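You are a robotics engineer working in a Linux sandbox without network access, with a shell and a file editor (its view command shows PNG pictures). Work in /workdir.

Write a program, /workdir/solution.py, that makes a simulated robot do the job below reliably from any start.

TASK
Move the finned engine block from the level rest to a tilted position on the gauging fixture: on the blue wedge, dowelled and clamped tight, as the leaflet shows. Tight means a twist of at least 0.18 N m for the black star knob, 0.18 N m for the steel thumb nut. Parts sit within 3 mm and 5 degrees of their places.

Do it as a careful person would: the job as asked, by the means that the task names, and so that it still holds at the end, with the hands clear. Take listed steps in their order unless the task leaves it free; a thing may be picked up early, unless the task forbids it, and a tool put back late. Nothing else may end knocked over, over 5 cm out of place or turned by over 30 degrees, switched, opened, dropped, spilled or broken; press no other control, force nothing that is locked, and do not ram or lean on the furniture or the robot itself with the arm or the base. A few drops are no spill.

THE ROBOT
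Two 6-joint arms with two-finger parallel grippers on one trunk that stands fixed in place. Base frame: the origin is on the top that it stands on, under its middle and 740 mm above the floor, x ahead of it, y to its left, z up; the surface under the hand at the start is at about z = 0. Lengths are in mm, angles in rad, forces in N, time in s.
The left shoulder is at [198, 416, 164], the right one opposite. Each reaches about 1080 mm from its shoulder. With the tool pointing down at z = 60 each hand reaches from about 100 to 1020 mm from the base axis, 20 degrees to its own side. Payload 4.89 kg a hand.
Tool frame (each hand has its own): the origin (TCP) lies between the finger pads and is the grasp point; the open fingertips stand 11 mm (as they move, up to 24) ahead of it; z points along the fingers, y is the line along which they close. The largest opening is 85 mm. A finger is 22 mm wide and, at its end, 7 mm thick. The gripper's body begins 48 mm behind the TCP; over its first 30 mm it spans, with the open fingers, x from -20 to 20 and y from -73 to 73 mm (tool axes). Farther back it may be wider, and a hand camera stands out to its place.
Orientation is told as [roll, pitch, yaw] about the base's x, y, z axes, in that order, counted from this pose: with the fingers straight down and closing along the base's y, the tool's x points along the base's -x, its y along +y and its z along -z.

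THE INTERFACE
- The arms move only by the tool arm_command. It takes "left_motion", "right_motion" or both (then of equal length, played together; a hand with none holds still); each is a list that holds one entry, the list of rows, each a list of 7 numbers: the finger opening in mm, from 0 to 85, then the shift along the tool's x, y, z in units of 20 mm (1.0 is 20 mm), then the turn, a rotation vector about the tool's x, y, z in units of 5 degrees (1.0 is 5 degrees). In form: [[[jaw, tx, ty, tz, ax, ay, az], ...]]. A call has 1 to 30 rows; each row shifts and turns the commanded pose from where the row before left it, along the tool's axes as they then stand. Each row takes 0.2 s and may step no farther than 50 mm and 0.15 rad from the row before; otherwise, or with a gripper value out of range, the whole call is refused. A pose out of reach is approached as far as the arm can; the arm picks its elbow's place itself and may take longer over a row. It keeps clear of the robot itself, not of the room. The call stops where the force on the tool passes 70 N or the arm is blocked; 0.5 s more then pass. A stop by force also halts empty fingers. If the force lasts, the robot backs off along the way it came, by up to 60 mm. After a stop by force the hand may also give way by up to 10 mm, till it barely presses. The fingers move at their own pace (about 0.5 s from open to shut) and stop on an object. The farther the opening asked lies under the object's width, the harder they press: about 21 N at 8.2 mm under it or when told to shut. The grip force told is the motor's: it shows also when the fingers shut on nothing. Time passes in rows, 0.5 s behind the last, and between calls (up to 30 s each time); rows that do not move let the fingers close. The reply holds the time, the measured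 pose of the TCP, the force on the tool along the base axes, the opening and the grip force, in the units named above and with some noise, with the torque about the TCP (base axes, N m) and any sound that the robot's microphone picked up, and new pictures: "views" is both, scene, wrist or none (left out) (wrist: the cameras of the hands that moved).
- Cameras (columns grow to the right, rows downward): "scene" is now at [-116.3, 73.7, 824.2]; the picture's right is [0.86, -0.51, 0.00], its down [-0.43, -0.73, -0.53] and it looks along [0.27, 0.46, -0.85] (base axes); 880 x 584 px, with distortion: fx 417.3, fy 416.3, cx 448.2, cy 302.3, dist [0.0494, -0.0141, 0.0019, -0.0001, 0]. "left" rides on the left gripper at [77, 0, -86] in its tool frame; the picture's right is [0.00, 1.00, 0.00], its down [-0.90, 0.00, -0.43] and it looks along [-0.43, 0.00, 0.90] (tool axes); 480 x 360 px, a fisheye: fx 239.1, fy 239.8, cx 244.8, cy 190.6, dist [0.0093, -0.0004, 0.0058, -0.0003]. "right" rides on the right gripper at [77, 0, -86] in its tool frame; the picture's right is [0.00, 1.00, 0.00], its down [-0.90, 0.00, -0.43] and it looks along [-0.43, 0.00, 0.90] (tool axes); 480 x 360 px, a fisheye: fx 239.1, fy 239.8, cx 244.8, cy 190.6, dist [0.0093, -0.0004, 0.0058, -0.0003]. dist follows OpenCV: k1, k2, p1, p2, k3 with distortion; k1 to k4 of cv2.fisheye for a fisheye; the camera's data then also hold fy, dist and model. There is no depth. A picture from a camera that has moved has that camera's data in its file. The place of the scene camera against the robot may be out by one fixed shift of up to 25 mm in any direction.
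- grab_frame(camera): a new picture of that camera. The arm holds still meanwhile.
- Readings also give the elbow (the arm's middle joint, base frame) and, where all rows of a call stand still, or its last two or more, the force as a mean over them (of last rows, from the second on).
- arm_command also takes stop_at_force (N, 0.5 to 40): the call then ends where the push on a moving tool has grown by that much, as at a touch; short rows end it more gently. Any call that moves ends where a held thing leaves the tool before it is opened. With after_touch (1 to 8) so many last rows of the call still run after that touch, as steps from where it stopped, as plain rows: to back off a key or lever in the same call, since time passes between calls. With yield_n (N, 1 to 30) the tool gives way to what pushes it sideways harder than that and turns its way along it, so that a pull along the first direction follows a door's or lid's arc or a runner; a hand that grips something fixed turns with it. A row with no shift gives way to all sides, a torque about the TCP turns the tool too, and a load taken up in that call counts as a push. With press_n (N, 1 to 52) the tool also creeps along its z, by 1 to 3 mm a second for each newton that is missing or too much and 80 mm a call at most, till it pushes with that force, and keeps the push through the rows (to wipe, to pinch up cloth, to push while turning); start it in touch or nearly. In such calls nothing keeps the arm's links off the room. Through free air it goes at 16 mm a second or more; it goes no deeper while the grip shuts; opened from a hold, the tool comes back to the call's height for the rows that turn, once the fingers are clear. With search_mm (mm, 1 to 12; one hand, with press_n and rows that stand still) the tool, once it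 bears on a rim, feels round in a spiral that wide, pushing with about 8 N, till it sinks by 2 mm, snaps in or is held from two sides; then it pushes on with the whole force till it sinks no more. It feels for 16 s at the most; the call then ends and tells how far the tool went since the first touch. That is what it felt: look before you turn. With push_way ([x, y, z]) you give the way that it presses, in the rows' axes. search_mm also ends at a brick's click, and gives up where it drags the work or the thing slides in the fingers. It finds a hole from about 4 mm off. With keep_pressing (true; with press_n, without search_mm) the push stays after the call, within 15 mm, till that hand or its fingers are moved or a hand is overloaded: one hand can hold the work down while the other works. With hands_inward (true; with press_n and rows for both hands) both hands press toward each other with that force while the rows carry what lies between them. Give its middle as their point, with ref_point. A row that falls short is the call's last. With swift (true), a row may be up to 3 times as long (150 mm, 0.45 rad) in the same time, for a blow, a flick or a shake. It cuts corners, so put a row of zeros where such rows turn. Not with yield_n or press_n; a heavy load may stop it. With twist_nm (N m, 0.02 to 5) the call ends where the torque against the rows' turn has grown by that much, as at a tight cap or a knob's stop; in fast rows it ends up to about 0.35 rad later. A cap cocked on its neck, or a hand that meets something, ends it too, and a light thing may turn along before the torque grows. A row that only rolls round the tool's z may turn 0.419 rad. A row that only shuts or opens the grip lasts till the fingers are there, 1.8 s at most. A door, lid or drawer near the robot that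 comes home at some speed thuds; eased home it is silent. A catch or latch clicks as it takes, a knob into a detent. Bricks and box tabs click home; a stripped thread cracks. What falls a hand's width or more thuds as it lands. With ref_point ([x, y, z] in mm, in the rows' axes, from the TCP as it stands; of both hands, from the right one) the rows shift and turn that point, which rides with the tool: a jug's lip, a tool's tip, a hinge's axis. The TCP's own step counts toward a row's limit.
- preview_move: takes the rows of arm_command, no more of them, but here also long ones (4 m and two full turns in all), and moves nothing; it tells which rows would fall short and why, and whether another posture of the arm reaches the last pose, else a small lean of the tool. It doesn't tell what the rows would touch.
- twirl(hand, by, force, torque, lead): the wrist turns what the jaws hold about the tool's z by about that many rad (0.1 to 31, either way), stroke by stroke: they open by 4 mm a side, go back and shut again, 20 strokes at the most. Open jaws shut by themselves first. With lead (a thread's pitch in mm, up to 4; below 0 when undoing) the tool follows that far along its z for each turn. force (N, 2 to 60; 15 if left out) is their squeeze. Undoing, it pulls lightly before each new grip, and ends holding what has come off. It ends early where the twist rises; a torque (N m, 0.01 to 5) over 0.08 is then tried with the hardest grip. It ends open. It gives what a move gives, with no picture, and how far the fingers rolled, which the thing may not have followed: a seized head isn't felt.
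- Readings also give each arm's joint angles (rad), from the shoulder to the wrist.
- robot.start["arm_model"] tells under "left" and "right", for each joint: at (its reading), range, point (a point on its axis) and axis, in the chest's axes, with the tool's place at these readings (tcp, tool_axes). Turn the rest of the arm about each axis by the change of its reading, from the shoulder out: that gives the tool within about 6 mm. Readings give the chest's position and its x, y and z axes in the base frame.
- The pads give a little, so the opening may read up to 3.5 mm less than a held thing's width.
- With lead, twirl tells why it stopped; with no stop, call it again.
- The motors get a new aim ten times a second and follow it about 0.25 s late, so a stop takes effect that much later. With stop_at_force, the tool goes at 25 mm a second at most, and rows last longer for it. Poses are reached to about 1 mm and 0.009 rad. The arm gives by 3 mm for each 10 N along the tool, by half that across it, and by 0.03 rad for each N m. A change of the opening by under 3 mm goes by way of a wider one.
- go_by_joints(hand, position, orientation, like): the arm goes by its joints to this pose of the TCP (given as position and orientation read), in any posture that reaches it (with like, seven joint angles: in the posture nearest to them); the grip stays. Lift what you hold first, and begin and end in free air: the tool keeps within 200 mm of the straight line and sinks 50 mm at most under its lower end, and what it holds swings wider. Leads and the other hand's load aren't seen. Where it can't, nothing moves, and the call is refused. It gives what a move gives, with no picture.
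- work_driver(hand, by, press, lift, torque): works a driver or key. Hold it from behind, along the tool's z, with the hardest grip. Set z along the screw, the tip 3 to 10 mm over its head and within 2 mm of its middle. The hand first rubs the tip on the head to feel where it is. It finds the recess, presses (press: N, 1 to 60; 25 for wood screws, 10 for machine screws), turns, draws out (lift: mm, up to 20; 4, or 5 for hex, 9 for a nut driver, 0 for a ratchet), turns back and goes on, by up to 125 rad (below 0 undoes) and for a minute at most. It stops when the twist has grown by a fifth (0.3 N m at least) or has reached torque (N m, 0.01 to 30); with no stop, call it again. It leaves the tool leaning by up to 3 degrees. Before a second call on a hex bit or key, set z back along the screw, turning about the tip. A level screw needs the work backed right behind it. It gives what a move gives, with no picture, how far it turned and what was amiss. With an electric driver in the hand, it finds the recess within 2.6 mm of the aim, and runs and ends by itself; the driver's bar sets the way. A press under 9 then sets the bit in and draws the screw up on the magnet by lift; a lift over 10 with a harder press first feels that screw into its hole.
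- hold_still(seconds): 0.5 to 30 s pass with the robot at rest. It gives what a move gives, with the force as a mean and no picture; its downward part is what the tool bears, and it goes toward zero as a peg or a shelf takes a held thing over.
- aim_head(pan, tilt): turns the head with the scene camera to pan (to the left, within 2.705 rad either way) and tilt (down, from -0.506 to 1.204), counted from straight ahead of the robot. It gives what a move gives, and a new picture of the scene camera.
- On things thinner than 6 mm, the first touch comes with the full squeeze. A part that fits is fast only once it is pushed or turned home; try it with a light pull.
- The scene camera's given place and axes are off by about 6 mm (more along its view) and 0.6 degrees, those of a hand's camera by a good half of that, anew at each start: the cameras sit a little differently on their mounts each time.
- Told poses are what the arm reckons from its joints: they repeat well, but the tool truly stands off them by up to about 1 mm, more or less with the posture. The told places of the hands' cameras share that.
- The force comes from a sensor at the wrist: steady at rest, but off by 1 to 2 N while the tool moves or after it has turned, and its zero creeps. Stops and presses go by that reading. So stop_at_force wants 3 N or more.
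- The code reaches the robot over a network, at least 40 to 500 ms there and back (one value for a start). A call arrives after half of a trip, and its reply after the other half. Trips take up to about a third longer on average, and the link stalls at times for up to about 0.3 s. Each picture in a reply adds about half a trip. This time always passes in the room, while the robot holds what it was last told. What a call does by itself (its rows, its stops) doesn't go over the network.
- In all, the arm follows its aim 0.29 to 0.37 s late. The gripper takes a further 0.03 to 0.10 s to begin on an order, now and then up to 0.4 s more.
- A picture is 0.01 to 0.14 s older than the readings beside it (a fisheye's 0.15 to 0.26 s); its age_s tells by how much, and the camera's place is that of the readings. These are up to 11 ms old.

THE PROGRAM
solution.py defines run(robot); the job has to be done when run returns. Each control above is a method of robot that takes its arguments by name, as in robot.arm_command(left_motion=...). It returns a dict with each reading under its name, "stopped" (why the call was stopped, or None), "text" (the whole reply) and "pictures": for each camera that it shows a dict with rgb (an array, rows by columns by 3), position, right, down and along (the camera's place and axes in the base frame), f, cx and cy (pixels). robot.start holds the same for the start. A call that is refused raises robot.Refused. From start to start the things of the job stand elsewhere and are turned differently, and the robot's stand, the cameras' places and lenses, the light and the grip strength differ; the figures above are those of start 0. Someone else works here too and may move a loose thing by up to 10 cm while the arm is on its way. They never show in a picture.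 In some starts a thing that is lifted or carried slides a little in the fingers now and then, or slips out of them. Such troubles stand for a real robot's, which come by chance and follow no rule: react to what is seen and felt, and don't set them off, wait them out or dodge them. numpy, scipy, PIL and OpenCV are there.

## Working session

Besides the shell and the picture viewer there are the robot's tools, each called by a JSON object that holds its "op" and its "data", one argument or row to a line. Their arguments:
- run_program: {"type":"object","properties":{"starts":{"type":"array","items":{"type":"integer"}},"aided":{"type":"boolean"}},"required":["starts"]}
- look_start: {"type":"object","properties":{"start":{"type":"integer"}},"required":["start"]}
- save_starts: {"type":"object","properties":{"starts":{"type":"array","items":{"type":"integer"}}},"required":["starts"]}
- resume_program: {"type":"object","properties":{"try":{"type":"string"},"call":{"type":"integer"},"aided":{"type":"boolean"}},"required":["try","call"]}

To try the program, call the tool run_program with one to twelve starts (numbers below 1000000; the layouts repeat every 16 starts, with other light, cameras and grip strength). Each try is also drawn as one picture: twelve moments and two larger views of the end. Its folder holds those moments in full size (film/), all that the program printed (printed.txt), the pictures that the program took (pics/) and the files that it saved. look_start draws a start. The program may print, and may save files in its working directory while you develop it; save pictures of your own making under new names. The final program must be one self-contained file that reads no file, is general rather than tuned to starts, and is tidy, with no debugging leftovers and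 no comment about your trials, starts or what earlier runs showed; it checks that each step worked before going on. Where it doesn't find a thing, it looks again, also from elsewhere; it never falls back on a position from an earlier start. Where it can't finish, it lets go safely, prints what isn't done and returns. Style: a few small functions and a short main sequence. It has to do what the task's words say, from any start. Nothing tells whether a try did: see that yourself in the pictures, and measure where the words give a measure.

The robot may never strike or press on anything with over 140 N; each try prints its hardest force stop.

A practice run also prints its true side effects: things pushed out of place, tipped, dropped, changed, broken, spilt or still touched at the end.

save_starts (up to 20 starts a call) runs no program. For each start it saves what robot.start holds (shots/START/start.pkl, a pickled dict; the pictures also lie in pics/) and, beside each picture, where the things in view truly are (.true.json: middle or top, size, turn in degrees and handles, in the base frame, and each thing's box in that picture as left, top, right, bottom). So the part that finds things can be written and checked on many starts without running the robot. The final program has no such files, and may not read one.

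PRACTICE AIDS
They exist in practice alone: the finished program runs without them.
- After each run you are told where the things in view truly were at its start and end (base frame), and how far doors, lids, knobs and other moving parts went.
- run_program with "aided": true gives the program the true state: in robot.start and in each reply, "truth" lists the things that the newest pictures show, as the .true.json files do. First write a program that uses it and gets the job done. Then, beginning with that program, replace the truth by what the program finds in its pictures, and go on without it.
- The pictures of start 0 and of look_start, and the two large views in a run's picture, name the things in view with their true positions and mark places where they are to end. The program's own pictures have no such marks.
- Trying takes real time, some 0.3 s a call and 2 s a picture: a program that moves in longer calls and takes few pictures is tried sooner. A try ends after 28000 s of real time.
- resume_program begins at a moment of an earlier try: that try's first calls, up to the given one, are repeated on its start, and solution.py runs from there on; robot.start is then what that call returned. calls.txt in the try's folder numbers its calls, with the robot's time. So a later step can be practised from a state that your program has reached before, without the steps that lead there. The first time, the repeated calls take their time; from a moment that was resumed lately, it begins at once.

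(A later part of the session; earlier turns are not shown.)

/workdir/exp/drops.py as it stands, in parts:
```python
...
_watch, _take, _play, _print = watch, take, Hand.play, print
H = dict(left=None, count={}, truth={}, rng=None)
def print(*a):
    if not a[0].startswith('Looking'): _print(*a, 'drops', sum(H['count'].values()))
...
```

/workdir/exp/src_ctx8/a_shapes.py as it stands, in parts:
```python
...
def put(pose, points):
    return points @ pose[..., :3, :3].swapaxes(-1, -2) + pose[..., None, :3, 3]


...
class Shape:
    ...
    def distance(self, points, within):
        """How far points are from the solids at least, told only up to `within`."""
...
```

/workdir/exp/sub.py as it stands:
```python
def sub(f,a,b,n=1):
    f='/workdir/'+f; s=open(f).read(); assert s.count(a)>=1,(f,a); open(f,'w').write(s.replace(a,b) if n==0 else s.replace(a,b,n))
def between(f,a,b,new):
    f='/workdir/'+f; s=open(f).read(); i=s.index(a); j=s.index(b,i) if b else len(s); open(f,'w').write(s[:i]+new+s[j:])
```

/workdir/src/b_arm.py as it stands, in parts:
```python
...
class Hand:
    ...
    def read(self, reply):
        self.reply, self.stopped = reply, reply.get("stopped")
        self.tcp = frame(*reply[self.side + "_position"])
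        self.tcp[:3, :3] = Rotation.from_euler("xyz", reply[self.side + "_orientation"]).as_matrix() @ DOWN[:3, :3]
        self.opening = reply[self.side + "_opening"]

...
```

```bash
cd /workdir && cat exp/drops.py && grep -n "def gaps_at" -A22 src/b_arm.py && cat build.sh && wc -l src/*.py
```

```text
# practice harness: opens the fingers at random moments of a carry
_watch, _take, _play, _print = watch, take, Hand.play, print
H = dict(left=None, count={}, truth={}, rng=None)
def print(*a):
    if not a[0].startswith('Looking'): _print(*a, 'drops', sum(H['count'].values()))
def watch(robot, bench):
    _watch(robot, bench); H['bench'] = bench
    H['rng'] = np.random.default_rng(int(robot.start['pictures']['scene']['rgb'].sum()) % 100000)
    snap = bench.left.snap
    def snap2():
        r = bench.left.robot.grab_frame(camera='left'); seen = {}
        for t in r.get('truth') or []: seen.setdefault(t['name'].split()[-1] if 'red' not in t['name'] else '', []).append(np.r_[t['centre'], t.get('tilt', 0)].round().tolist())
        H['truth'] = seen
        return r['pictures']['left']
    bench.left.snap = snap2
_show = show
def show(tag, views, kind, pose, **k):
    if tag == 'inspect': log('   truth', H['truth'].get(kind.name.split()[-1]))
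    _show(tag, views, kind, pose, **k)
def take(bench, part, *a):
    n = H['count'].get(id(part), 0)
    H['left'] = int(H['rng'].integers(2, 28)) if H['rng'].random() < (0.7, 0.25, 0)[min(n, 2)] else None
    H['part'] = part
    _take(bench, part, *a)
def play(self, poses, jaws=None, start=None, **options):
    if self.side == 'left' and H['left'] is not None and H['part'].held is not None and not options and len(poses) > 2 and self.holds():
        k = H['left']
        if k < len(poses):
            H['left'] = None; H['count'][id(H['part'])] = H['count'].get(id(H['part']), 0) + 1
            poses = list(poses[:k + 2]); _play(self, poses, [0] * k + [self.opening + 5] * (len(poses) - k))
            _play(self, [self.tcp] * 2); self.stopped = 'the held thing left the tool (harness)'
            log('DROP', H['part'].kind.name, self.tcp[:3, 3].round(), now(self))
            return False
        H['left'] -= len(poses)
    return _play(self, poses, jaws, start, **options)
Hand.play = play
110:def gaps_at(points, things):
111-    """How far each point is from the nearest of the things, told up to 100."""
112-    return np.min([shape.distance(put(inv(pose), points), 100) for shape, pose in things], 0)
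113-
114-
115-def room_gap(balls, things):
116-    """The least distance of the balls from the things, at each pose, told up to 25."""
117-    gaps = gaps_at(balls[..., :3].reshape(-1, 3), things).reshape(balls.shape[:2]) - balls[..., 3]
118-    return gaps.min(1, initial=25)
119-
120-
121-def joint_path(stations):
122-    """Poses, half a row apart, along straight lines in joint space through the stations."""
123-    path = []
124-    for start, end in zip(stations, stations[1:]):
125-        coarse = skeleton(np.linspace(start, end, 9))[0]
126-        steps = np.array([numbers(inv(a) @ b) for a, b in zip(coarse, coarse[1:])])
127-        count = int(8 * max(norm(steps[:, :3], axis=1).max() / 35, norm(steps[:, 3:], axis=1).max() / 7.5)) + 1
128-        path.append(skeleton(np.linspace(start, end, 2 * count + 1)[1:])[0])
129-    return np.concatenate(path)
130-
131-
132-def detours(start, goal):
#!/bin/bash
# build.sh            -> development build (logs, overlays)
# build.sh final      -> clean build;   build.sh extra.py -> development build + extra
cd /workdir
if [ "$1" = final ]; then cat src/*.py | grep -v '  #D$' > solution.py; else cat src/*.py exp/debug.py "$@" > solution.py; fi
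python3 -m py_compile solution.py; wc -l solution.py
  237 src/a_shapes.py
  256 src/b_arm.py
  151 src/c_fit.py
  118 src/d_parts.py
  203 src/e_find.py
  211 src/f_bench.py
  388 src/g_skills.py
   99 src/h_main.py
 1663 total
```

```bash
cd /workdir && python3 - <<'E'
exec(open('exp/sub.py').read())
sub('src/b_arm.py', "return np.min([shape.distance(put(inv(pose), points), 100) for shape, pose in things], 0)", "gaps = [shape.distance(put(inv(pose), points), 100) for shape, pose in things]\n    return np.min([np.full(len(points), 100.0), *gaps], 0)")
sub('exp/drops.py', """def print(*a):
    if not a[0].startswith('Looking'): _print(*a, 'drops', sum(H['count'].values()))""", """def print(*a, **k):
    if k: return _print(*a, **k)
    if not str(a[0]).startswith('Looking'): _print(*a, 'drops', sum(H['count'].values()))""")
E
./build.sh; export OMP_NUM_THREADS=1; python3 -u exp/dry.py 4 6 12 2>&1 | tail -30
```

```text
1700 solution.py
4 19s robot 496s block>R(480,880) 11.6/12.0/10 disc>R(280,1000) 12.0/12.0/0 knob>R(400,1040) 11.6/11.9/10 wedge 10.6/11.9/28 nut 11.7/9.0/10 [r o6 f105 s150] dowel 11.7/10.7/10 dowel 10.6/10.7/20 block 11.7/11.4/10 disc 12.0/8.5/0 knob 11.9/11.6/0 [l o0 f160 s170]
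6 20s robot 533s dowel>R(440,920) 12.0/12.0/0 disc>R(520,200) 12.0/11.9/0 knob>R(400,480) 11.9/12.0/0 wedge 10.6/11.9/28 nut 10.6/9.2/20 [r o6 f105 s80] dowel 10.7/11.0/20 dowel 10.8/10.7/20 block>R(320,920) 0.5/11.9/60 block 11.5/11.3/10 disc 11.5/8.7/10 knob 11.7/11.8/10 [r o0 f115 s170]
12 18s robot 440s wedge 10.6/11.9/28 nut 10.7/9.2/20 [r o6 f105 s150] dowel 11.7/10.7/10 dowel 11.7/10.4/10 block>R(200,880) 0.6/12.0/60 block 11.7/11.4/10 disc 12.0/8.5/0 knob 11.8/11.6/0 [l o0 f160 s170]
```

```bash
cd /workdir && cat src/a_shapes.py src/b_arm.py src/c_fit.py
```

```text
"""Set the finned engine block up on the blue wedge of the gauging fixture.

Lengths are in mm and angles in degrees, but for joint angles (rad). Poses are 4 x 4 matrices.
"""
from contextlib import suppress
from copy import copy
from dataclasses import dataclass, field
from itertools import product

import cv2
import numpy as np
from numpy.linalg import inv, norm
from scipy.ndimage import distance_transform_edt, map_coordinates
from scipy.spatial.transform import Rotation

# ---------------------------------------------------------------- poses

EYE = np.eye(4)
DOWN = np.diag([-1.0, 1.0, -1.0, 1.0])
UP = np.array([0.0, 0.0, 1.0])


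class Trouble(Exception):
    """A step did not work."""


def frame(x=0, y=0, z=0, rx=0, ry=0, rz=0):
    """The pose with this shift and this rotation vector."""
    pose = np.eye(4)
    pose[:3, :3] = Rotation.from_rotvec([rx, ry, rz], degrees=True).as_matrix()
    pose[:3, 3] = x, y, z
    return pose


def numbers(pose):
    """The shift and rotation vector of a pose."""
    return np.r_[pose[:3, 3], Rotation.from_matrix(pose[:3, :3]).as_rotvec(degrees=True)]


def put(pose, points):
    return points @ pose[..., :3, :3].swapaxes(-1, -2) + pose[..., None, :3, 3]


def unit(vectors):
    return vectors / (norm(vectors, axis=-1, keepdims=True) + 1e-12)


def angle(a, b):
    return np.degrees(np.arccos(np.clip(unit(a) @ unit(b), -1, 1)))


def shifted(pose, shift):
    return frame(*shift) @ pose


def line(start, end, mm=20, degrees=6):
    """Evenly spaced poses from just after start up to end."""
    step = numbers(inv(start) @ end)
    count = int(max(norm(step[:3]) / mm, norm(step[3:]) / degrees)) + 1
    return np.array([start @ frame(*step * k / count) for k in range(1, count + 1)])


# ---------------------------------------------------------------- shapes

def ring(radius, z, x=0, y=0, corners=20):
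    turn = np.linspace(0, 2 * np.pi, corners, endpoint=False)
    radius = radius * 2 / (1 + np.cos(np.pi / corners))
    return np.c_[x + radius * np.cos(turn), y + radius * np.sin(turn), np.full(corners, z)]


def oblong(x0, x1, half, z, y=0):
    return np.array([[x0, y - half, z], [x1, y - half, z], [x1, y + half, z], [x0, y + half, z]], float)


class Shape:
    """Convex solids, and points on the edges that a camera sees of them."""

    def __init__(self):
        self.solids, self.corners = [], []
        self.edges = np.zeros((0, 14))

    def edge(self, a, b, normal, other, sharp):
        """Each row: a point, its tangent, the two faces' normals, whether it shows off the outline, and its weight."""
        count = max(1, round(norm(b - a) / 3))
        points = a + (b - a) * (np.arange(count)[:, None] + 0.5) / count
        rest = np.tile(np.r_[unit(b - a), normal, other, sharp, norm(b - a) / count / 3], (count, 1))
        self.edges = np.vstack([self.edges, np.c_[points, rest]])

    def mark(self, outline, at=EYE, facing=1):
        """A hole's rim or a label's border on a face that looks along z."""
        outline, normal = put(at, outline), facing * at[:3, 2]
        for a, b in zip(outline, np.roll(outline, -1, 0)):
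            self.edge(a, b, normal, normal, True)

    def solid(self, low, high, at=EYE, rims="ss", sides=True):
        """The solid between two anticlockwise outlines; each rim is sharp (s), rounded (r) or unseen (-)."""
        low, high = put(at, low), put(at, high)
        walls = unit(np.cross(np.roll(low, -1, 0) - low, high - low))
        lids = [sign * unit(np.cross(o[1] - o[0], o[2] - o[1])) for sign, o in ((-1, low), (1, high))]
        normals = np.vstack([walls, *lids])
        self.solids.append(np.c_[normals, -(normals * np.vstack([low, low[0], high[0]])).sum(1)])
        self.corners.append(np.vstack([low, high]))
        for i, wall in enumerate(walls):
            for outline, lid, rim in zip((low, high), lids, rims):
                if rim != "-":
                    self.edge(outline[i], outline[(i + 1) % len(low)], wall, lid, rim == "s")
            if sides:
                self.edge(low[i], high[i], wall, walls[i - 1], wall @ walls[i - 1] < 0.7)

    def box(self, x0, x1, half, z0, z1, **how):
        self.solid(oblong(x0, x1, half, z0), oblong(x0, x1, half, z1), **how)

    def drum(self, radius, z0, z1, x=0, y=0, **how):
        self.solid(ring(radius, z0, x, y), ring(radius, z1, x, y), **how)

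    def pin(self, radius, z0, z1, tip_radius, z2, x=0, at=EYE):
        self.drum(radius, z0, z1, x, at=at, rims="sr")
        self.solid(ring(radius, z1, x), ring(tip_radius, z2, x), at, rims="-s")

    def middle(self):
        corners = np.vstack(self.corners)
        return (corners.min(0) + corners.max(0)) / 2

    def balls(self, pose):
        points = put(pose, self.edges[::4, :3])
        return np.c_[points, np.ones(len(points))]

    def distance(self, points, within):
        """How far points are from the solids at least, told only up to `within`."""
        result = np.full(len(points), float(within))
        for planes, corners in zip(self.solids, self.corners):
            outside = norm(points - np.clip(points, corners.min(0), corners.max(0)), axis=1)
            near = outside < result
            gap = (points[near] @ planes[:, :3].T + planes[:, 3]).max(1)
            result[near] = np.minimum(result[near], np.maximum(gap, outside[near]))
        return result


PLATE_TOP, PAD_TOP, STUD_X, STUD_TOP = 16, 24, 160, 37
FACE = frame(70, 0, 44, ry=20)
DOWEL_X, LONG_STUD, BLOCK_TOP = 39, 99.5, 78


def fixture_shape():
    """The origin is on the table under the TILT pin; x runs toward the stud."""
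    shape = Shape()
    shape.box(-180, 220, 60, 0, PLATE_TOP - 1.5, rims="-r")
    shape.box(-178.5, 218.5, 58.5, 0, PLATE_TOP, rims="--", sides=False)
    shape.box(-155, -55, 28, PLATE_TOP, PAD_TOP)
    shape.pin(6, PLATE_TOP, 29.5, 3, 36)
    shape.pin(4, PLATE_TOP, STUD_TOP - 1, 3, STUD_TOP, STUD_X)
    for x in (-66, -144):
        shape.pin(6, PAD_TOP, 31.5, 3, 38, x)
    for x in (-166, 206):
        for y in (-46, 46):
            shape.mark(ring(8, PLATE_TOP + 1, x, y))
            shape.drum(6, PLATE_TOP, PLATE_TOP + 6, x, y, rims="--", sides=False)
    shape.mark(oblong(44.3, 95, 6.3, PLATE_TOP, -45.8))
    shape.mark(oblong(-127.7, -80.7, 6.3, PLATE_TOP, -45.8))
    return shape


def wedge_shape(face):
    """The origin is at the foot of the large hole; x runs toward the small one."""
    shape = Shape()
    shape.box(-12.5, 176, 28, 0, 8)
    shape.box(-54, 54, 28, -14, 0, at=face, rims="rs")
    shape.solid(oblong(16, 107, 28, 8), put(face, oblong(-53, 53, 28, -14)), rims="--", sides=False)
    shape.pin(4, 0, LONG_STUD - 1, 3, LONG_STUD, at=face)
    shape.mark(ring(6.4, 8))
    shape.mark(ring(4.5, 8, STUD_X))
    for x in (-DOWEL_X, DOWEL_X):
        shape.mark(ring(6.3, 0, x), face)
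    return shape


def block_shape():
    shape = Shape()
    quarter = np.radians(np.linspace(0, 90, 5))
    corner = np.c_[17.2 + 10.6 * np.cos(quarter), 17.2 + 10.6 * np.sin(quarter), 0 * quarter]
    fin = np.vstack([put(frame(rz=turn), corner) for turn in range(0, 360, 90)])
    shape.box(-50, 50, 28, 0, 10)
    shape.box(-27.5, 27.5, 24.5, 10, 36)
    shape.solid(fin + 39 * UP, fin + BLOCK_TOP * UP, rims="-s")
    shape.mark(ring(19.4, BLOCK_TOP))
    shape.mark(ring(19.4, 0), facing=-1)
    for side in (-1, 1):
        shape.mark(ring(6.4, 10, side * DOWEL_X))
        shape.mark(ring(6.4, 0, side * DOWEL_X), facing=-1)
        shape.mark(ring(7.6, 27), frame(z=23.5, rx=90 * side))
        for y in (-20.6, 20.6):
            shape.mark(ring(2.4, BLOCK_TOP, side * 20.6, y, 10))
    return shape


def collar_shape(boss, shoulder, radius, height, hole):
    """A bored round on a boss, as the thumb nut and the clamp disc are."""
    shape = Shape()
    shape.drum(boss, 0, shoulder, rims="s-")
    shape.drum(radius, shoulder, height)
    shape.mark(ring(hole, height))
    shape.mark(ring(hole, 0), facing=-1)
    return shape


def knob_shape():
    shape = Shape()
    star = ring(1, 0, corners=24) * np.tile([16.6, 18, 20.1, 18], 6)[:, None]
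    shape.drum(9.5, 0, 12, rims="s-")
    shape.solid(0.93 * star + 12 * UP, star + 22.2 * UP, rims="sr")
    shape.solid(star + 22.2 * UP, 0.88 * star + 25.4 * UP, rims="-s")
    shape.mark(ring(4, 0), facing=-1)
    return shape


def dowel_shape(radius=5.65, tip=4.5, x=0, y=0):
    shape = Shape()
    shape.drum(radius, 3, 33, x, y, rims="rr")
    shape.solid(ring(radius, 33, x, y), ring(tip, 36, x, y), rims="-s")
    shape.solid(ring(tip, 0, x, y), ring(radius, 3, x, y), rims="s-")
    return shape


def holder_shape():
    shape = Shape()
    shape.box(-45, 45, 17, 0, 16)
    for x in (-23, 23):
        shape.mark(ring(6.4, 16, x))
    return shape


def leaflet_shape():
    shape = Shape()
    shape.solid(oblong(-96, 96, 210, 0), oblong(43, 47, 210, 265))
    return shape


# ---------------------------------------------------------------- the arm's geometry

SHOULDER = np.array([60.0, 420.0, 164.0])
UPPER_ARM, FOREARM, WRIST_SIDE, WRIST_AHEAD, WRIST_TO_TCP = 425.0, 392.2, 133.8, 100.0, 242.1
JOINT_LOW = np.array([-2.6, -0.85, 0.38, 0.0, 0.35, -2.95])
JOINT_HIGH = np.array([2.0, 1.5, 2.74, 4.0, 2.8, 2.95])
FOLDED = np.array([-0.55, 1.3, 0.75, np.pi / 2])
PARKED = np.r_[1, FOLDED, 0]
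MIRROR = np.diag([1.0, -1.0, 1.0, 1.0])
HEAD_POLE = (np.array([[-60.0, 0, 0]]), np.array([[-60.0, 0, 900]]), 52)
HAND_HULL = np.array([[0, y, -7, 28] for y in (-42, 0, 42)] + [[0, y, -50, 24] for y in (-66, -22, 22, 66)]
                     + [[74, 0, -107, 36], [37, 0, -107, 36], [-35, 0, -97, 30], [0, 0, -91, 65], [0, 0, -142, 65]], float)


def dot(a, b):
    return (a * b).sum(-1, keepdims=True)


def arm_plane(swing):
    """The level unit vectors along the arm and toward the side that its links are set off to."""
    ahead = np.concatenate([np.cos(swing), -np.sin(swing), 0 * swing], -1)
    return ahead, np.cross(ahead, UP)


def joints_for(tcp):
    """The left arm's six joint angles for an array of poses; nan where out of reach."""
    x, z = tcp[..., :3, 0], tcp[..., :3, 2]
    wrist = tcp[..., :3, 3] - WRIST_TO_TCP * z - SHOULDER
    with np.errstate(invalid="ignore"):
        offset = np.arcsin(WRIST_SIDE / norm(wrist[..., :2], axis=-1, keepdims=True))
        swing = -np.arctan2(wrist[..., 1:2], wrist[..., :1]) - offset
        ahead, side = arm_plane(swing)
        pitch = np.arctan2(-dot(z, ahead), -z[..., 2:])
        link = np.cos(pitch) * ahead - np.sin(pitch) * UP
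        out, high = dot(wrist - WRIST_AHEAD * link, ahead), dot(wrist - WRIST_AHEAD * link, UP)
        elbow = np.arccos((out ** 2 + high ** 2 - UPPER_ARM ** 2 - FOREARM ** 2) / (2 * UPPER_ARM * FOREARM))
        lift = np.arctan2(out, high) - np.arctan2(FOREARM * np.sin(elbow), UPPER_ARM + FOREARM * np.cos(elbow))
        roll = np.arctan2(dot(np.cross(link, x), z), -dot(link, x))
        return np.concatenate([swing, lift, elbow, lift + elbow - pitch, np.arccos(dot(z, side)), roll], -1)


def skeleton(joints):
    """The TCP poses for an array of joint angles, with the sideways axis, the elbow and the first wrist joint."""
    swing, lift, bend, tip, tilt, roll = np.split(joints, 6, -1)
    ahead, side = arm_plane(swing)
    elbow = SHOULDER + UPPER_ARM * (np.sin(lift) * ahead + np.cos(lift) * UP)
    wrist = elbow + FOREARM * (np.sin(lift + bend) * ahead + np.cos(lift + bend) * UP)
    link = np.cos(lift + bend - tip) * ahead - np.sin(lift + bend - tip) * UP
    z = np.sin(tilt) * np.cross(link, side) + np.cos(tilt) * side
    x = np.sin(roll) * np.cross(z, link) - np.cos(roll) * link
    tcp = np.tile(EYE, (len(joints), 1, 1))
    place = wrist + WRIST_SIDE * side + WRIST_AHEAD * link + WRIST_TO_TCP * z
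    tcp[:, :3] = np.stack([x, np.cross(z, x), z, place], -1)
    return tcp, side, elbow, wrist


def fingertip(opening):
    """How far the fingertips stand ahead of the TCP."""
    return np.sqrt(57.15 ** 2 - (opening / 2 - 4.9) ** 2) - 32.5


def hand_balls(opening):
    """Balls (x, y, z, radius) that fill the gripper and its camera."""
    tip, half = fingertip(opening), opening / 2
    finger = [[x, half + 3.5, tip - back, 3.6] for x in (-7.8, 0, 7.8) for back in (3.3, 10, 17, 24, 31)]
    finger += [[x, half + 8, tip - back, 5] for x in (-5, 5) for back in (10, 19, 28)]
    for x in (-9, 9):
        finger += [[x, half + 10, tip - 44, 11], [x, half + 22, tip - 45, 9], [x, half + 23, tip - 57, 12],
                   [x, half / 2 + 41, tip / 2 - 60, 12], [x, half / 3 + 51, -65, 9], [0, 30, -75, 22]]
    body = [[0, 0, -68, 20], [0, 0, -105, 40], [0, 0, -140, 42], [0, 0, -190, 45], [0, 0, -242, 58],
            [80, 0, -96, 24], [50, 0, -112, 18], [-38, 0, -96, 15]]
    box = [[-48, y, z, 6] for y in (-11, 0, 11) for z in (-84, -93, -102, -111)]
    return np.vstack([finger, np.array(finger) * [1, -1, 1, 1], body, box])


def carried(tcp, balls):
    """Balls given in the tool's frame, at each of an array of poses."""
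    return np.dstack([put(tcp, balls[:, :3]), np.tile(balls[:, 3], (len(tcp), 1))])


def strung(start, end, radius, count):
    """Balls along a link, at each of an array of poses."""
    centres = np.linspace(start, end, count, axis=1)
    return np.dstack([centres, np.full(centres.shape[:2], radius)])


def links(joints):
    """The arm's links as (start, end, radius), from its foot to its hand, for an array of joint angles."""
    tcp, side, elbow, wrist = skeleton(joints)
    shoulder, hand = SHOULDER + 0 * side, put(tcp, np.array([[0, 0, -WRIST_TO_TCP], [20, 0, -50]]))
    return [(shoulder * [1, 1, 0], shoulder + 17 * UP, 75), (shoulder, shoulder + 158 * side, 60),
            (shoulder + 138 * side, elbow + 138 * side, 52), (elbow, wrist, 50),
            (wrist, wrist + WRIST_SIDE * side, 58), (hand[:, 0], hand[:, 1], 85)]


SWINGS = np.linspace(JOINT_HIGH[0], JOINT_LOW[0], 116)
HOUSING = strung(*links(np.outer(SWINGS, np.eye(6)[0]))[1], 9)


def link_gap(balls, obstacles):
    """The least distance of the balls from the links, at each pose."""
    gaps = []
    for start, end, radius in obstacles:
        along, away = (end - start)[:, None], balls[..., :3] - start[:, None]
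        nearest = along * np.clip(dot(away, along) / dot(along, along), 0, 1)
        gaps.append((norm(away - nearest, axis=-1) - balls[..., 3] - radius).min(1))
    return np.min(gaps, 0)


def gaps_at(points, things):
    """How far each point is from the nearest of the things, told up to 100."""
    gaps = [shape.distance(put(inv(pose), points), 100) for shape, pose in things]
    return np.min([np.full(len(points), 100.0), *gaps], 0)


def room_gap(balls, things):
    """The least distance of the balls from the things, at each pose, told up to 25."""
    gaps = gaps_at(balls[..., :3].reshape(-1, 3), things).reshape(balls.shape[:2]) - balls[..., 3]
    return gaps.min(1, initial=25)


def joint_path(stations):
    """Poses, half a row apart, along straight lines in joint space through the stations."""
    path = []
    for start, end in zip(stations, stations[1:]):
< truncated lines 363-366 >
...art, end, 2 * count + 1)[1:])[0])
    return np.concatenate(path)


def detours(start, goal):
    """Lists of joint angles to go by way of, from the most direct to the most roundabout."""
    yield []
    raised = [[frame(z=max(0, height - end[2, 3])) @ end for end in (start, goal)] for height in (80, 130, 180, 240, 320)]
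    for ends in raised:
        aways = [(end[:3, 3] - SHOULDER) * [1, 1, 0] for end in ends]
        outward = [shifted(end, unit(away) * np.clip(450 - norm(away), 0, 90)) for end, away in zip(ends, aways)]
        high, far = joints_for(np.array(ends)), joints_for(np.array(outward))
        yield from (high, far, [high[0], *far, high[1]])
    for high in joints_for(np.array(raised)):
        yield [high[0], *(np.r_[end[0], FOLDED, end[5]] for end in high), high[1]]


# ---------------------------------------------------------------- moving

class Hand:
    """One of the robot's arms, with its latest readings. The right one is reckoned as the left one's mirror image."""

    def __init__(self, robot, side):
        self.robot, self.side, self.jaw, self.other = robot, side, 85.0, None
        self.flip = EYE if side == "left" else MIRROR
        self.read(robot.start)

    def read(self, reply):
        self.reply, self.stopped = reply, reply.get("stopped")
        self.tcp = frame(*reply[self.side + "_position"])
        self.tcp[:3, :3] = Rotation.from_euler("xyz", reply[self.side + "_orientation"]).as_matrix() @ DOWN[:3, :3]
        self.opening = reply[self.side + "_opening"]

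    def joints(self):
        return np.delete(self.reply[self.side + "_joint angles"], 2)

    def mirrored(self, poses):
        return self.flip @ poses @ self.flip

    def balls(self):
        """Balls that fill the arm as it stands, from its foot to its forearm."""
        return np.vstack([strung(*link, 8)[0] for link in links(self.joints()[None])[:4]]) * np.diag(self.flip)

    def housing_gap(self, poses, things):
        """The room that the shoulder's housing has while the arm swings round to each of an array of poses."""
        gaps = np.minimum.accumulate(room_gap(HOUSING * np.diag(self.flip), things))
        return np.interp(-joints_for(self.mirrored(poses))[:, 0], -SWINGS, gaps)

    def leeway(self, poses, opening, things, load=None):
        """The room to spare at each of an array of poses; negative where a pose can't be taken."""
        joints = joints_for(self.mirrored(poses))
        good = ((joints > JOINT_LOW) & (joints < JOINT_HIGH)).all(1)
        result = np.full(len(poses), -99.0)
        if not good.any():
            return result
        own, tcp, flip = links(joints[good]), poses[good], np.diag(self.flip)
        hand, hull = carried(tcp, hand_balls(opening)), carried(tcp, HAND_HULL)
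        if load is not None:
            hand, hull = (np.hstack([balls, carried(tcp, load)]) for balls in (hand, hull))
        arm = np.hstack([strung(*link, count) for link, count in zip(own[2:5], (8, 7, 3))]) * flip
        other = [(a * [1, -1, 1], b * [1, -1, 1], radius) for a, b, radius in links(self.other.joints()[None])]
        result[good] = np.min([link_gap(np.hstack([hull * flip, strung(*own[4][:2], 66, 3)[:, :2]]), own[:3]) - 10,
                               link_gap(np.hstack([hull, arm]) * flip, [*other, HEAD_POLE]) - 10,
                               room_gap(hand, things), room_gap(arm, things) - 4, 5 * self.housing_gap(tcp, things) - 10,
                               np.where((hand[..., 2] - hand[..., 3]).min(1) > 1.5, 25, -1)], 0)
        return result

    def route(self, goal, things, load=None):
        """A way to the pose that keeps well clear, else one no tighter than its ends; None if there is none."""
        ends, ways = np.array([self.tcp, goal]), []
        given = self.leeway(ends, self.opening, things, load) - 2
        first, last = joints_for(self.mirrored(ends))
        for detour in detours(*self.mirrored(ends)):
            stations = np.array([first, *detour, last])
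            if np.isfinite(stations).all():
                path = self.mirrored(joint_path(stations))
                room = self.leeway(path, self.opening, things, load)
                wanted = (given + 0.15 * norm(path[:, None, :3, 3] - ends[:, :3, 3], axis=2)).min(1).clip(-6, 15)
                if (room > wanted).all():
                    return path[1::2]
                if room.min() > max(given.min(), -6):
                    ways.append(((wanted - room).max(), path[1::2]))
        return min(ways, key=lambda way: way[0])[1] if ways else None

    def play(self, poses, jaws=None, start=None, **options):
        """Go through the poses, one row each; tells whether nothing stopped the hand."""
        steps = [numbers(inv(a) @ b) for a, b in zip([self.tcp if start is None else start, *poses], poses)]
        rows = [[float(jaw), *(step[:3] / 20).tolist(), *(step[3:] / 5).tolist()]
                for jaw, step in zip(jaws or [self.jaw] * len(steps), steps)]
        for first in range(0, len(rows), 30):
            try:
                self.read(self.robot.arm_command(**{self.side + "_motion": [rows[first:first + 30]]}, **options))
            except self.robot.Refused as refusal:
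                raise Trouble(f"a move was refused: {refusal}") from None
            if self.stopped:
                return False
        return True

    def slide(self, goal, mm=20, degrees=6, **options):
        return self.play(line(self.tcp, goal, mm, degrees), **options)

    def press(self, up, force, **options):
        """Push against `up` for a moment."""
        self.play([self.tcp] * 3, press_n=force, push_way=(-up @ self.tcp[:3, :3]).tolist(), **options)

    def twist(self, seat):
        """The torque (N m) that the tool meets about the seat's z."""
        lever = (self.tcp - seat)[:3, 3] / 1000
        return (self.reply[self.side + "_moment"] + np.cross(lever, self.reply[self.side + "_ft_force"])) @ seat[:3, 2]

    def holds(self):
        return self.jaw == 0 and self.opening > 3

    def fold(self):
        """Fold the arm up from a free place; this also brings an elbow that hangs down to the top."""
        for _ in range(4):
            if abs(self.joints() - PARKED).max() < 0.1:
                return
            self.play(self.mirrored(joint_path([self.joints(), PARKED]))[1::2])
        raise Trouble(f"the {self.side} arm does not fold up")

    def set_jaw(self, opening):
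        self.jaw = float(np.clip(opening, 0, 85))
        self.play([self.tcp])

    def snap(self):
        return self.robot.grab_frame(camera=self.side)["pictures"][self.side]


# ---------------------------------------------------------------- measuring in pictures

class View:
    """A picture of the hand camera. `mount` is the camera's pose on the tool: first as told, later as measured."""

    mount = None

    def __init__(self, picture, tcp, opening, arms):
        self.picture, self.tcp = picture, tcp
        self.opening = opening  #D
        told = frame(*picture["position"])
        told[:3, :3] = Rotation.from_matrix(np.transpose([picture[k] for k in ("right", "down", "along")])).as_matrix()
        self.told_mount = inv(tcp) @ told
        if View.mount is None:
            View.mount = self.told_mount
        self.image = np.log(cv2.GaussianBlur(picture["rgb"].astype(np.float32), (0, 0), 0.6) + 25)
        slope = (cv2.Sobel(self.image, -1, 1, 0) + 1j * cv2.Sobel(self.image, -1, 0, 1)) / 8
        grain = (slope ** 2).sum(2) / ((abs(slope) ** 2).sum(2) + 0.05 ** 2)
        self.grain = cv2.GaussianBlur(grain.real, (0, 0), 1) + 1j * cv2.GaussianBlur(grain.imag, (0, 0), 1)
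        self.tint = cv2.blur(self.image[..., ::2] - self.image[..., 1:2], (3, 3))
        self.free = np.zeros(self.image.shape[:2], np.uint8)
        cv2.circle(self.free, (round(picture["cx"]), round(picture["cy"])), 262, 1, -1)
        for piece in finger_pieces(opening):
            cv2.fillConvexPoly(self.free, cv2.convexHull(self.project(put(tcp, piece)).round().astype(np.int32)), 0)
        for *centre, radius in arms:
            ray = np.array(centre) - told[:3, 3]
            if angle(ray, told[:3, 2]) < 75 and norm(ray) > 1.2 * radius:
                pixel = self.project(np.array([centre]))[0].round().astype(int)
                cv2.circle(self.free, pixel, int(1.1 * picture["f"] * np.arcsin(radius / norm(ray))), 0, -1)
        self.free = cv2.erode(self.free, np.ones((5, 5), np.uint8), borderValue=0)

    def camera(self):
        return self.tcp @ self.mount

    def project(self, points, nudge=EYE):
        x, y, z = put(inv(self.camera() @ nudge).astype(points.dtype), points).T
        radius, lens = np.hypot(x, y) + 1e-6, self.picture
        slant = np.minimum(np.arctan2(radius, z), 1.5)
        scale = slant * np.polyval(np.float32([*lens["dist"][::-1], 1]), slant ** 2) / radius
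        return np.c_[lens["f"] * scale * x + lens["cx"], lens["fy"] * scale * y + lens["cy"]]

    def outline(self, shape, pose, others=()):
        """The shape's edge points that are in view, their pixels, the edges' normals there, and their weights."""
        eye = self.camera()[:3, 3]
        rays = put(inv(pose), eye[None]) - shape.edges[:, :3]
        one, two = (dot(rays, shape.edges[:, k:k + 3])[:, 0] > 0 for k in (6, 9))
        edges = shape.edges[np.where(shape.edges[:, 12] > 0, one | two, one != two)]
        points = put(pose, edges[:, :3])
        pixels, onward = np.split(self.project(np.vstack([points, put(pose, edges[:, :3] + 0.05 * edges[:, 3:6])])), 2)
        seen = (sample(self.free, pixels) > 0) & ~hidden(points, eye, [(shape, pose), *others])
        return edges[seen, :3], pixels[seen], unit(onward - pixels)[seen, ::-1] * [1, -1], edges[seen, 13]

    def without(self, things):
        """A copy in which the edges of these things are blotted out."""
        view = copy(self)
        view.free = self.free.copy()
        for thing in things:
            for pixel in self.outline(*thing)[1].round().astype(int):
                cv2.circle(view.free, pixel, 2, 0, -1)
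        return view


def sample(image, pixels):
    """The picture's values at an array of (column, row)."""
    column, row = (np.clip(pixels[..., k] + 0.5, 0, image.shape[1 - k] - 1).astype(int) for k in (0, 1))
    return image[row, column]


def finger_pieces(opening):
    """Clouds of points whose hulls cover the fingers and the palm in the hand camera's picture."""
    tip, half = fingertip(opening), opening / 2
    pad = [(11, half, tip), (11, half + 8, tip), (11, half, tip - 38), (8, half + 15, tip - 22), (8, half + 15, tip - 38)]
    knuckle = [(20, half + 1, tip - 37), (20, half + 30, tip - 41), (20, 5, -62), (20, 22, -62)]
    link = [(14, half + 12, tip - 41), (14, half + 34, tip - 43), (14, half / 2 + 58, -58), (14, half / 2 + 50, -75), (14, 22, -70)]
    palm = [(22, -40, -55), (22, 40, -55), (22, 40, -90), (22, -40, -90)]
    return [np.vstack([np.array(piece) * [1, side, 1], np.array(piece) * [-1, side, 1]])
            for piece in (pad, knuckle, link, palm) for side in (-1, 1)]


def hidden(points, eye, things):
    """Which points lie behind one of the things, seen from the eye."""
    result = np.zeros(len(points), bool)
    for shape, pose in things:
        local = put(inv(pose), np.vstack([points, eye]))
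        for planes in shape.solids:
            side = local @ planes[:, :3].T + planes[:, 3] + 0.3
            near, far = side[:-1], side[-1]
            crossing = near / (near - far + 1e-9)
            enters = np.where(near > 0, np.where(far > 0, 2, crossing), 0).max(1)
            leaves = np.where((near <= 0) & (far > 0), crossing, 1).min(1)
            result |= enters < leaves
    return result


def centre(shape, pose):
    return put(pose, shape.middle()[None])[0]


def match_edges(view, shape, pose, others, reach):
    """The shape's edge points in view, the picture's edges next to them, their normals, strengths and weights."""
    points, pixels, normals, weights = view.outline(shape, pose, others)
    if not len(points):
        return points, pixels, normals, weights, weights
    tangents = normals[:, ::-1] * [-1, 1]
    offsets = np.arange(-reach - 1, reach + 1.01, 0.5)
    across = pixels[:, None] + offsets[:, None] * normals[:, None]
    profile = sum(cv2.remap(view.image, np.float32(across + k * tangents[:, None]), None, cv2.INTER_CUBIC) for k in (-1, 0, 1))
    slope = norm(profile[:, 2:] - profile[:, :-2], axis=2) / 3
    before, middle, after = slope[:, :-2], slope[:, 1:-1], slope[:, 2:]
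    peaks = middle * (middle >= before) * (middle >= after)
    best = np.arange(len(points)), (np.sqrt(peaks) * np.exp(-0.5 * (offsets[2:-2] / reach) ** 2)).argmax(1)
    bend = np.minimum(before[best] - 2 * middle[best] + after[best], -1e-6)
    shift = offsets[2:-2][best[1]] + np.clip(0.25 * (before[best] - after[best]) / bend, -0.5, 0.5)
    return points, pixels + shift[:, None] * normals, normals, weights * np.clip(peaks[best] / 0.07 - 0.25, 0, 1), weights


def fit(shape, pose, views, spread, others=(), pivot=None, reaches=(6, 4, 3, 2, 1.5), calibrate=False):
    """Fit a shape's edges to the pictures; returns the pose and the share of its edges that were found there.

    `spread` tells how far it may be out along and about the axes of `pivot` (the base's, at its middle). Blur may
    make it look a little wider or narrower than it is. With `calibrate`, the camera's mount is fitted too.
    """
    middle = shape.middle()
    pivot = frame(*centre(shape, pose)) if pivot is None else pivot
    scale = np.r_[spread, 0.4, (6, 6, 6, 0.5, 0.5, 0.5) if calibrate else ()]
    guess = np.zeros(len(scale))

    def placed(guess):
        values = guess * scale
        return pivot @ frame(*values[:6]) @ inv(pivot) @ pose, values[6], frame(*values[7:])

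    def misses(guess):
        moved, growth, nudge = placed(guess)
        return np.concatenate([
            dot(view.project(put(moved, points + growth * unit(points - middle) * [1, 1, 0]), nudge) - found, normals)[:, 0]
            for view, (points, found, normals, *_) in zip(views, matches)])

    for reach in reaches:
        matches = [match_edges(view, shape, placed(guess)[0], others, reach) for view in views]
        strength, miss = np.concatenate([match[3] for match in matches]), misses(guess)
        slopes = np.transpose([(misses(guess + 1e-3 * one) - miss) / 1e-3 for one in np.eye(len(guess))])
        step = 0 * guess
        for tolerance in np.geomspace(reach, reach / 4, 8):
            weight = strength / (1 + ((miss + slopes @ step) / tolerance) ** 2) ** 2
            step = -np.linalg.solve(slopes.T * weight @ slopes + np.eye(len(guess)), slopes.T * weight @ miss + guess)
        guess = guess + step
        if calibrate:
            View.mount, guess[7:] = View.mount @ placed(guess)[2], 0
    return placed(guess)[0], strength @ (abs(misses(guess)) < 0.8) / max(sum(match[4].sum() for match in matches), 8 * len(views))
```

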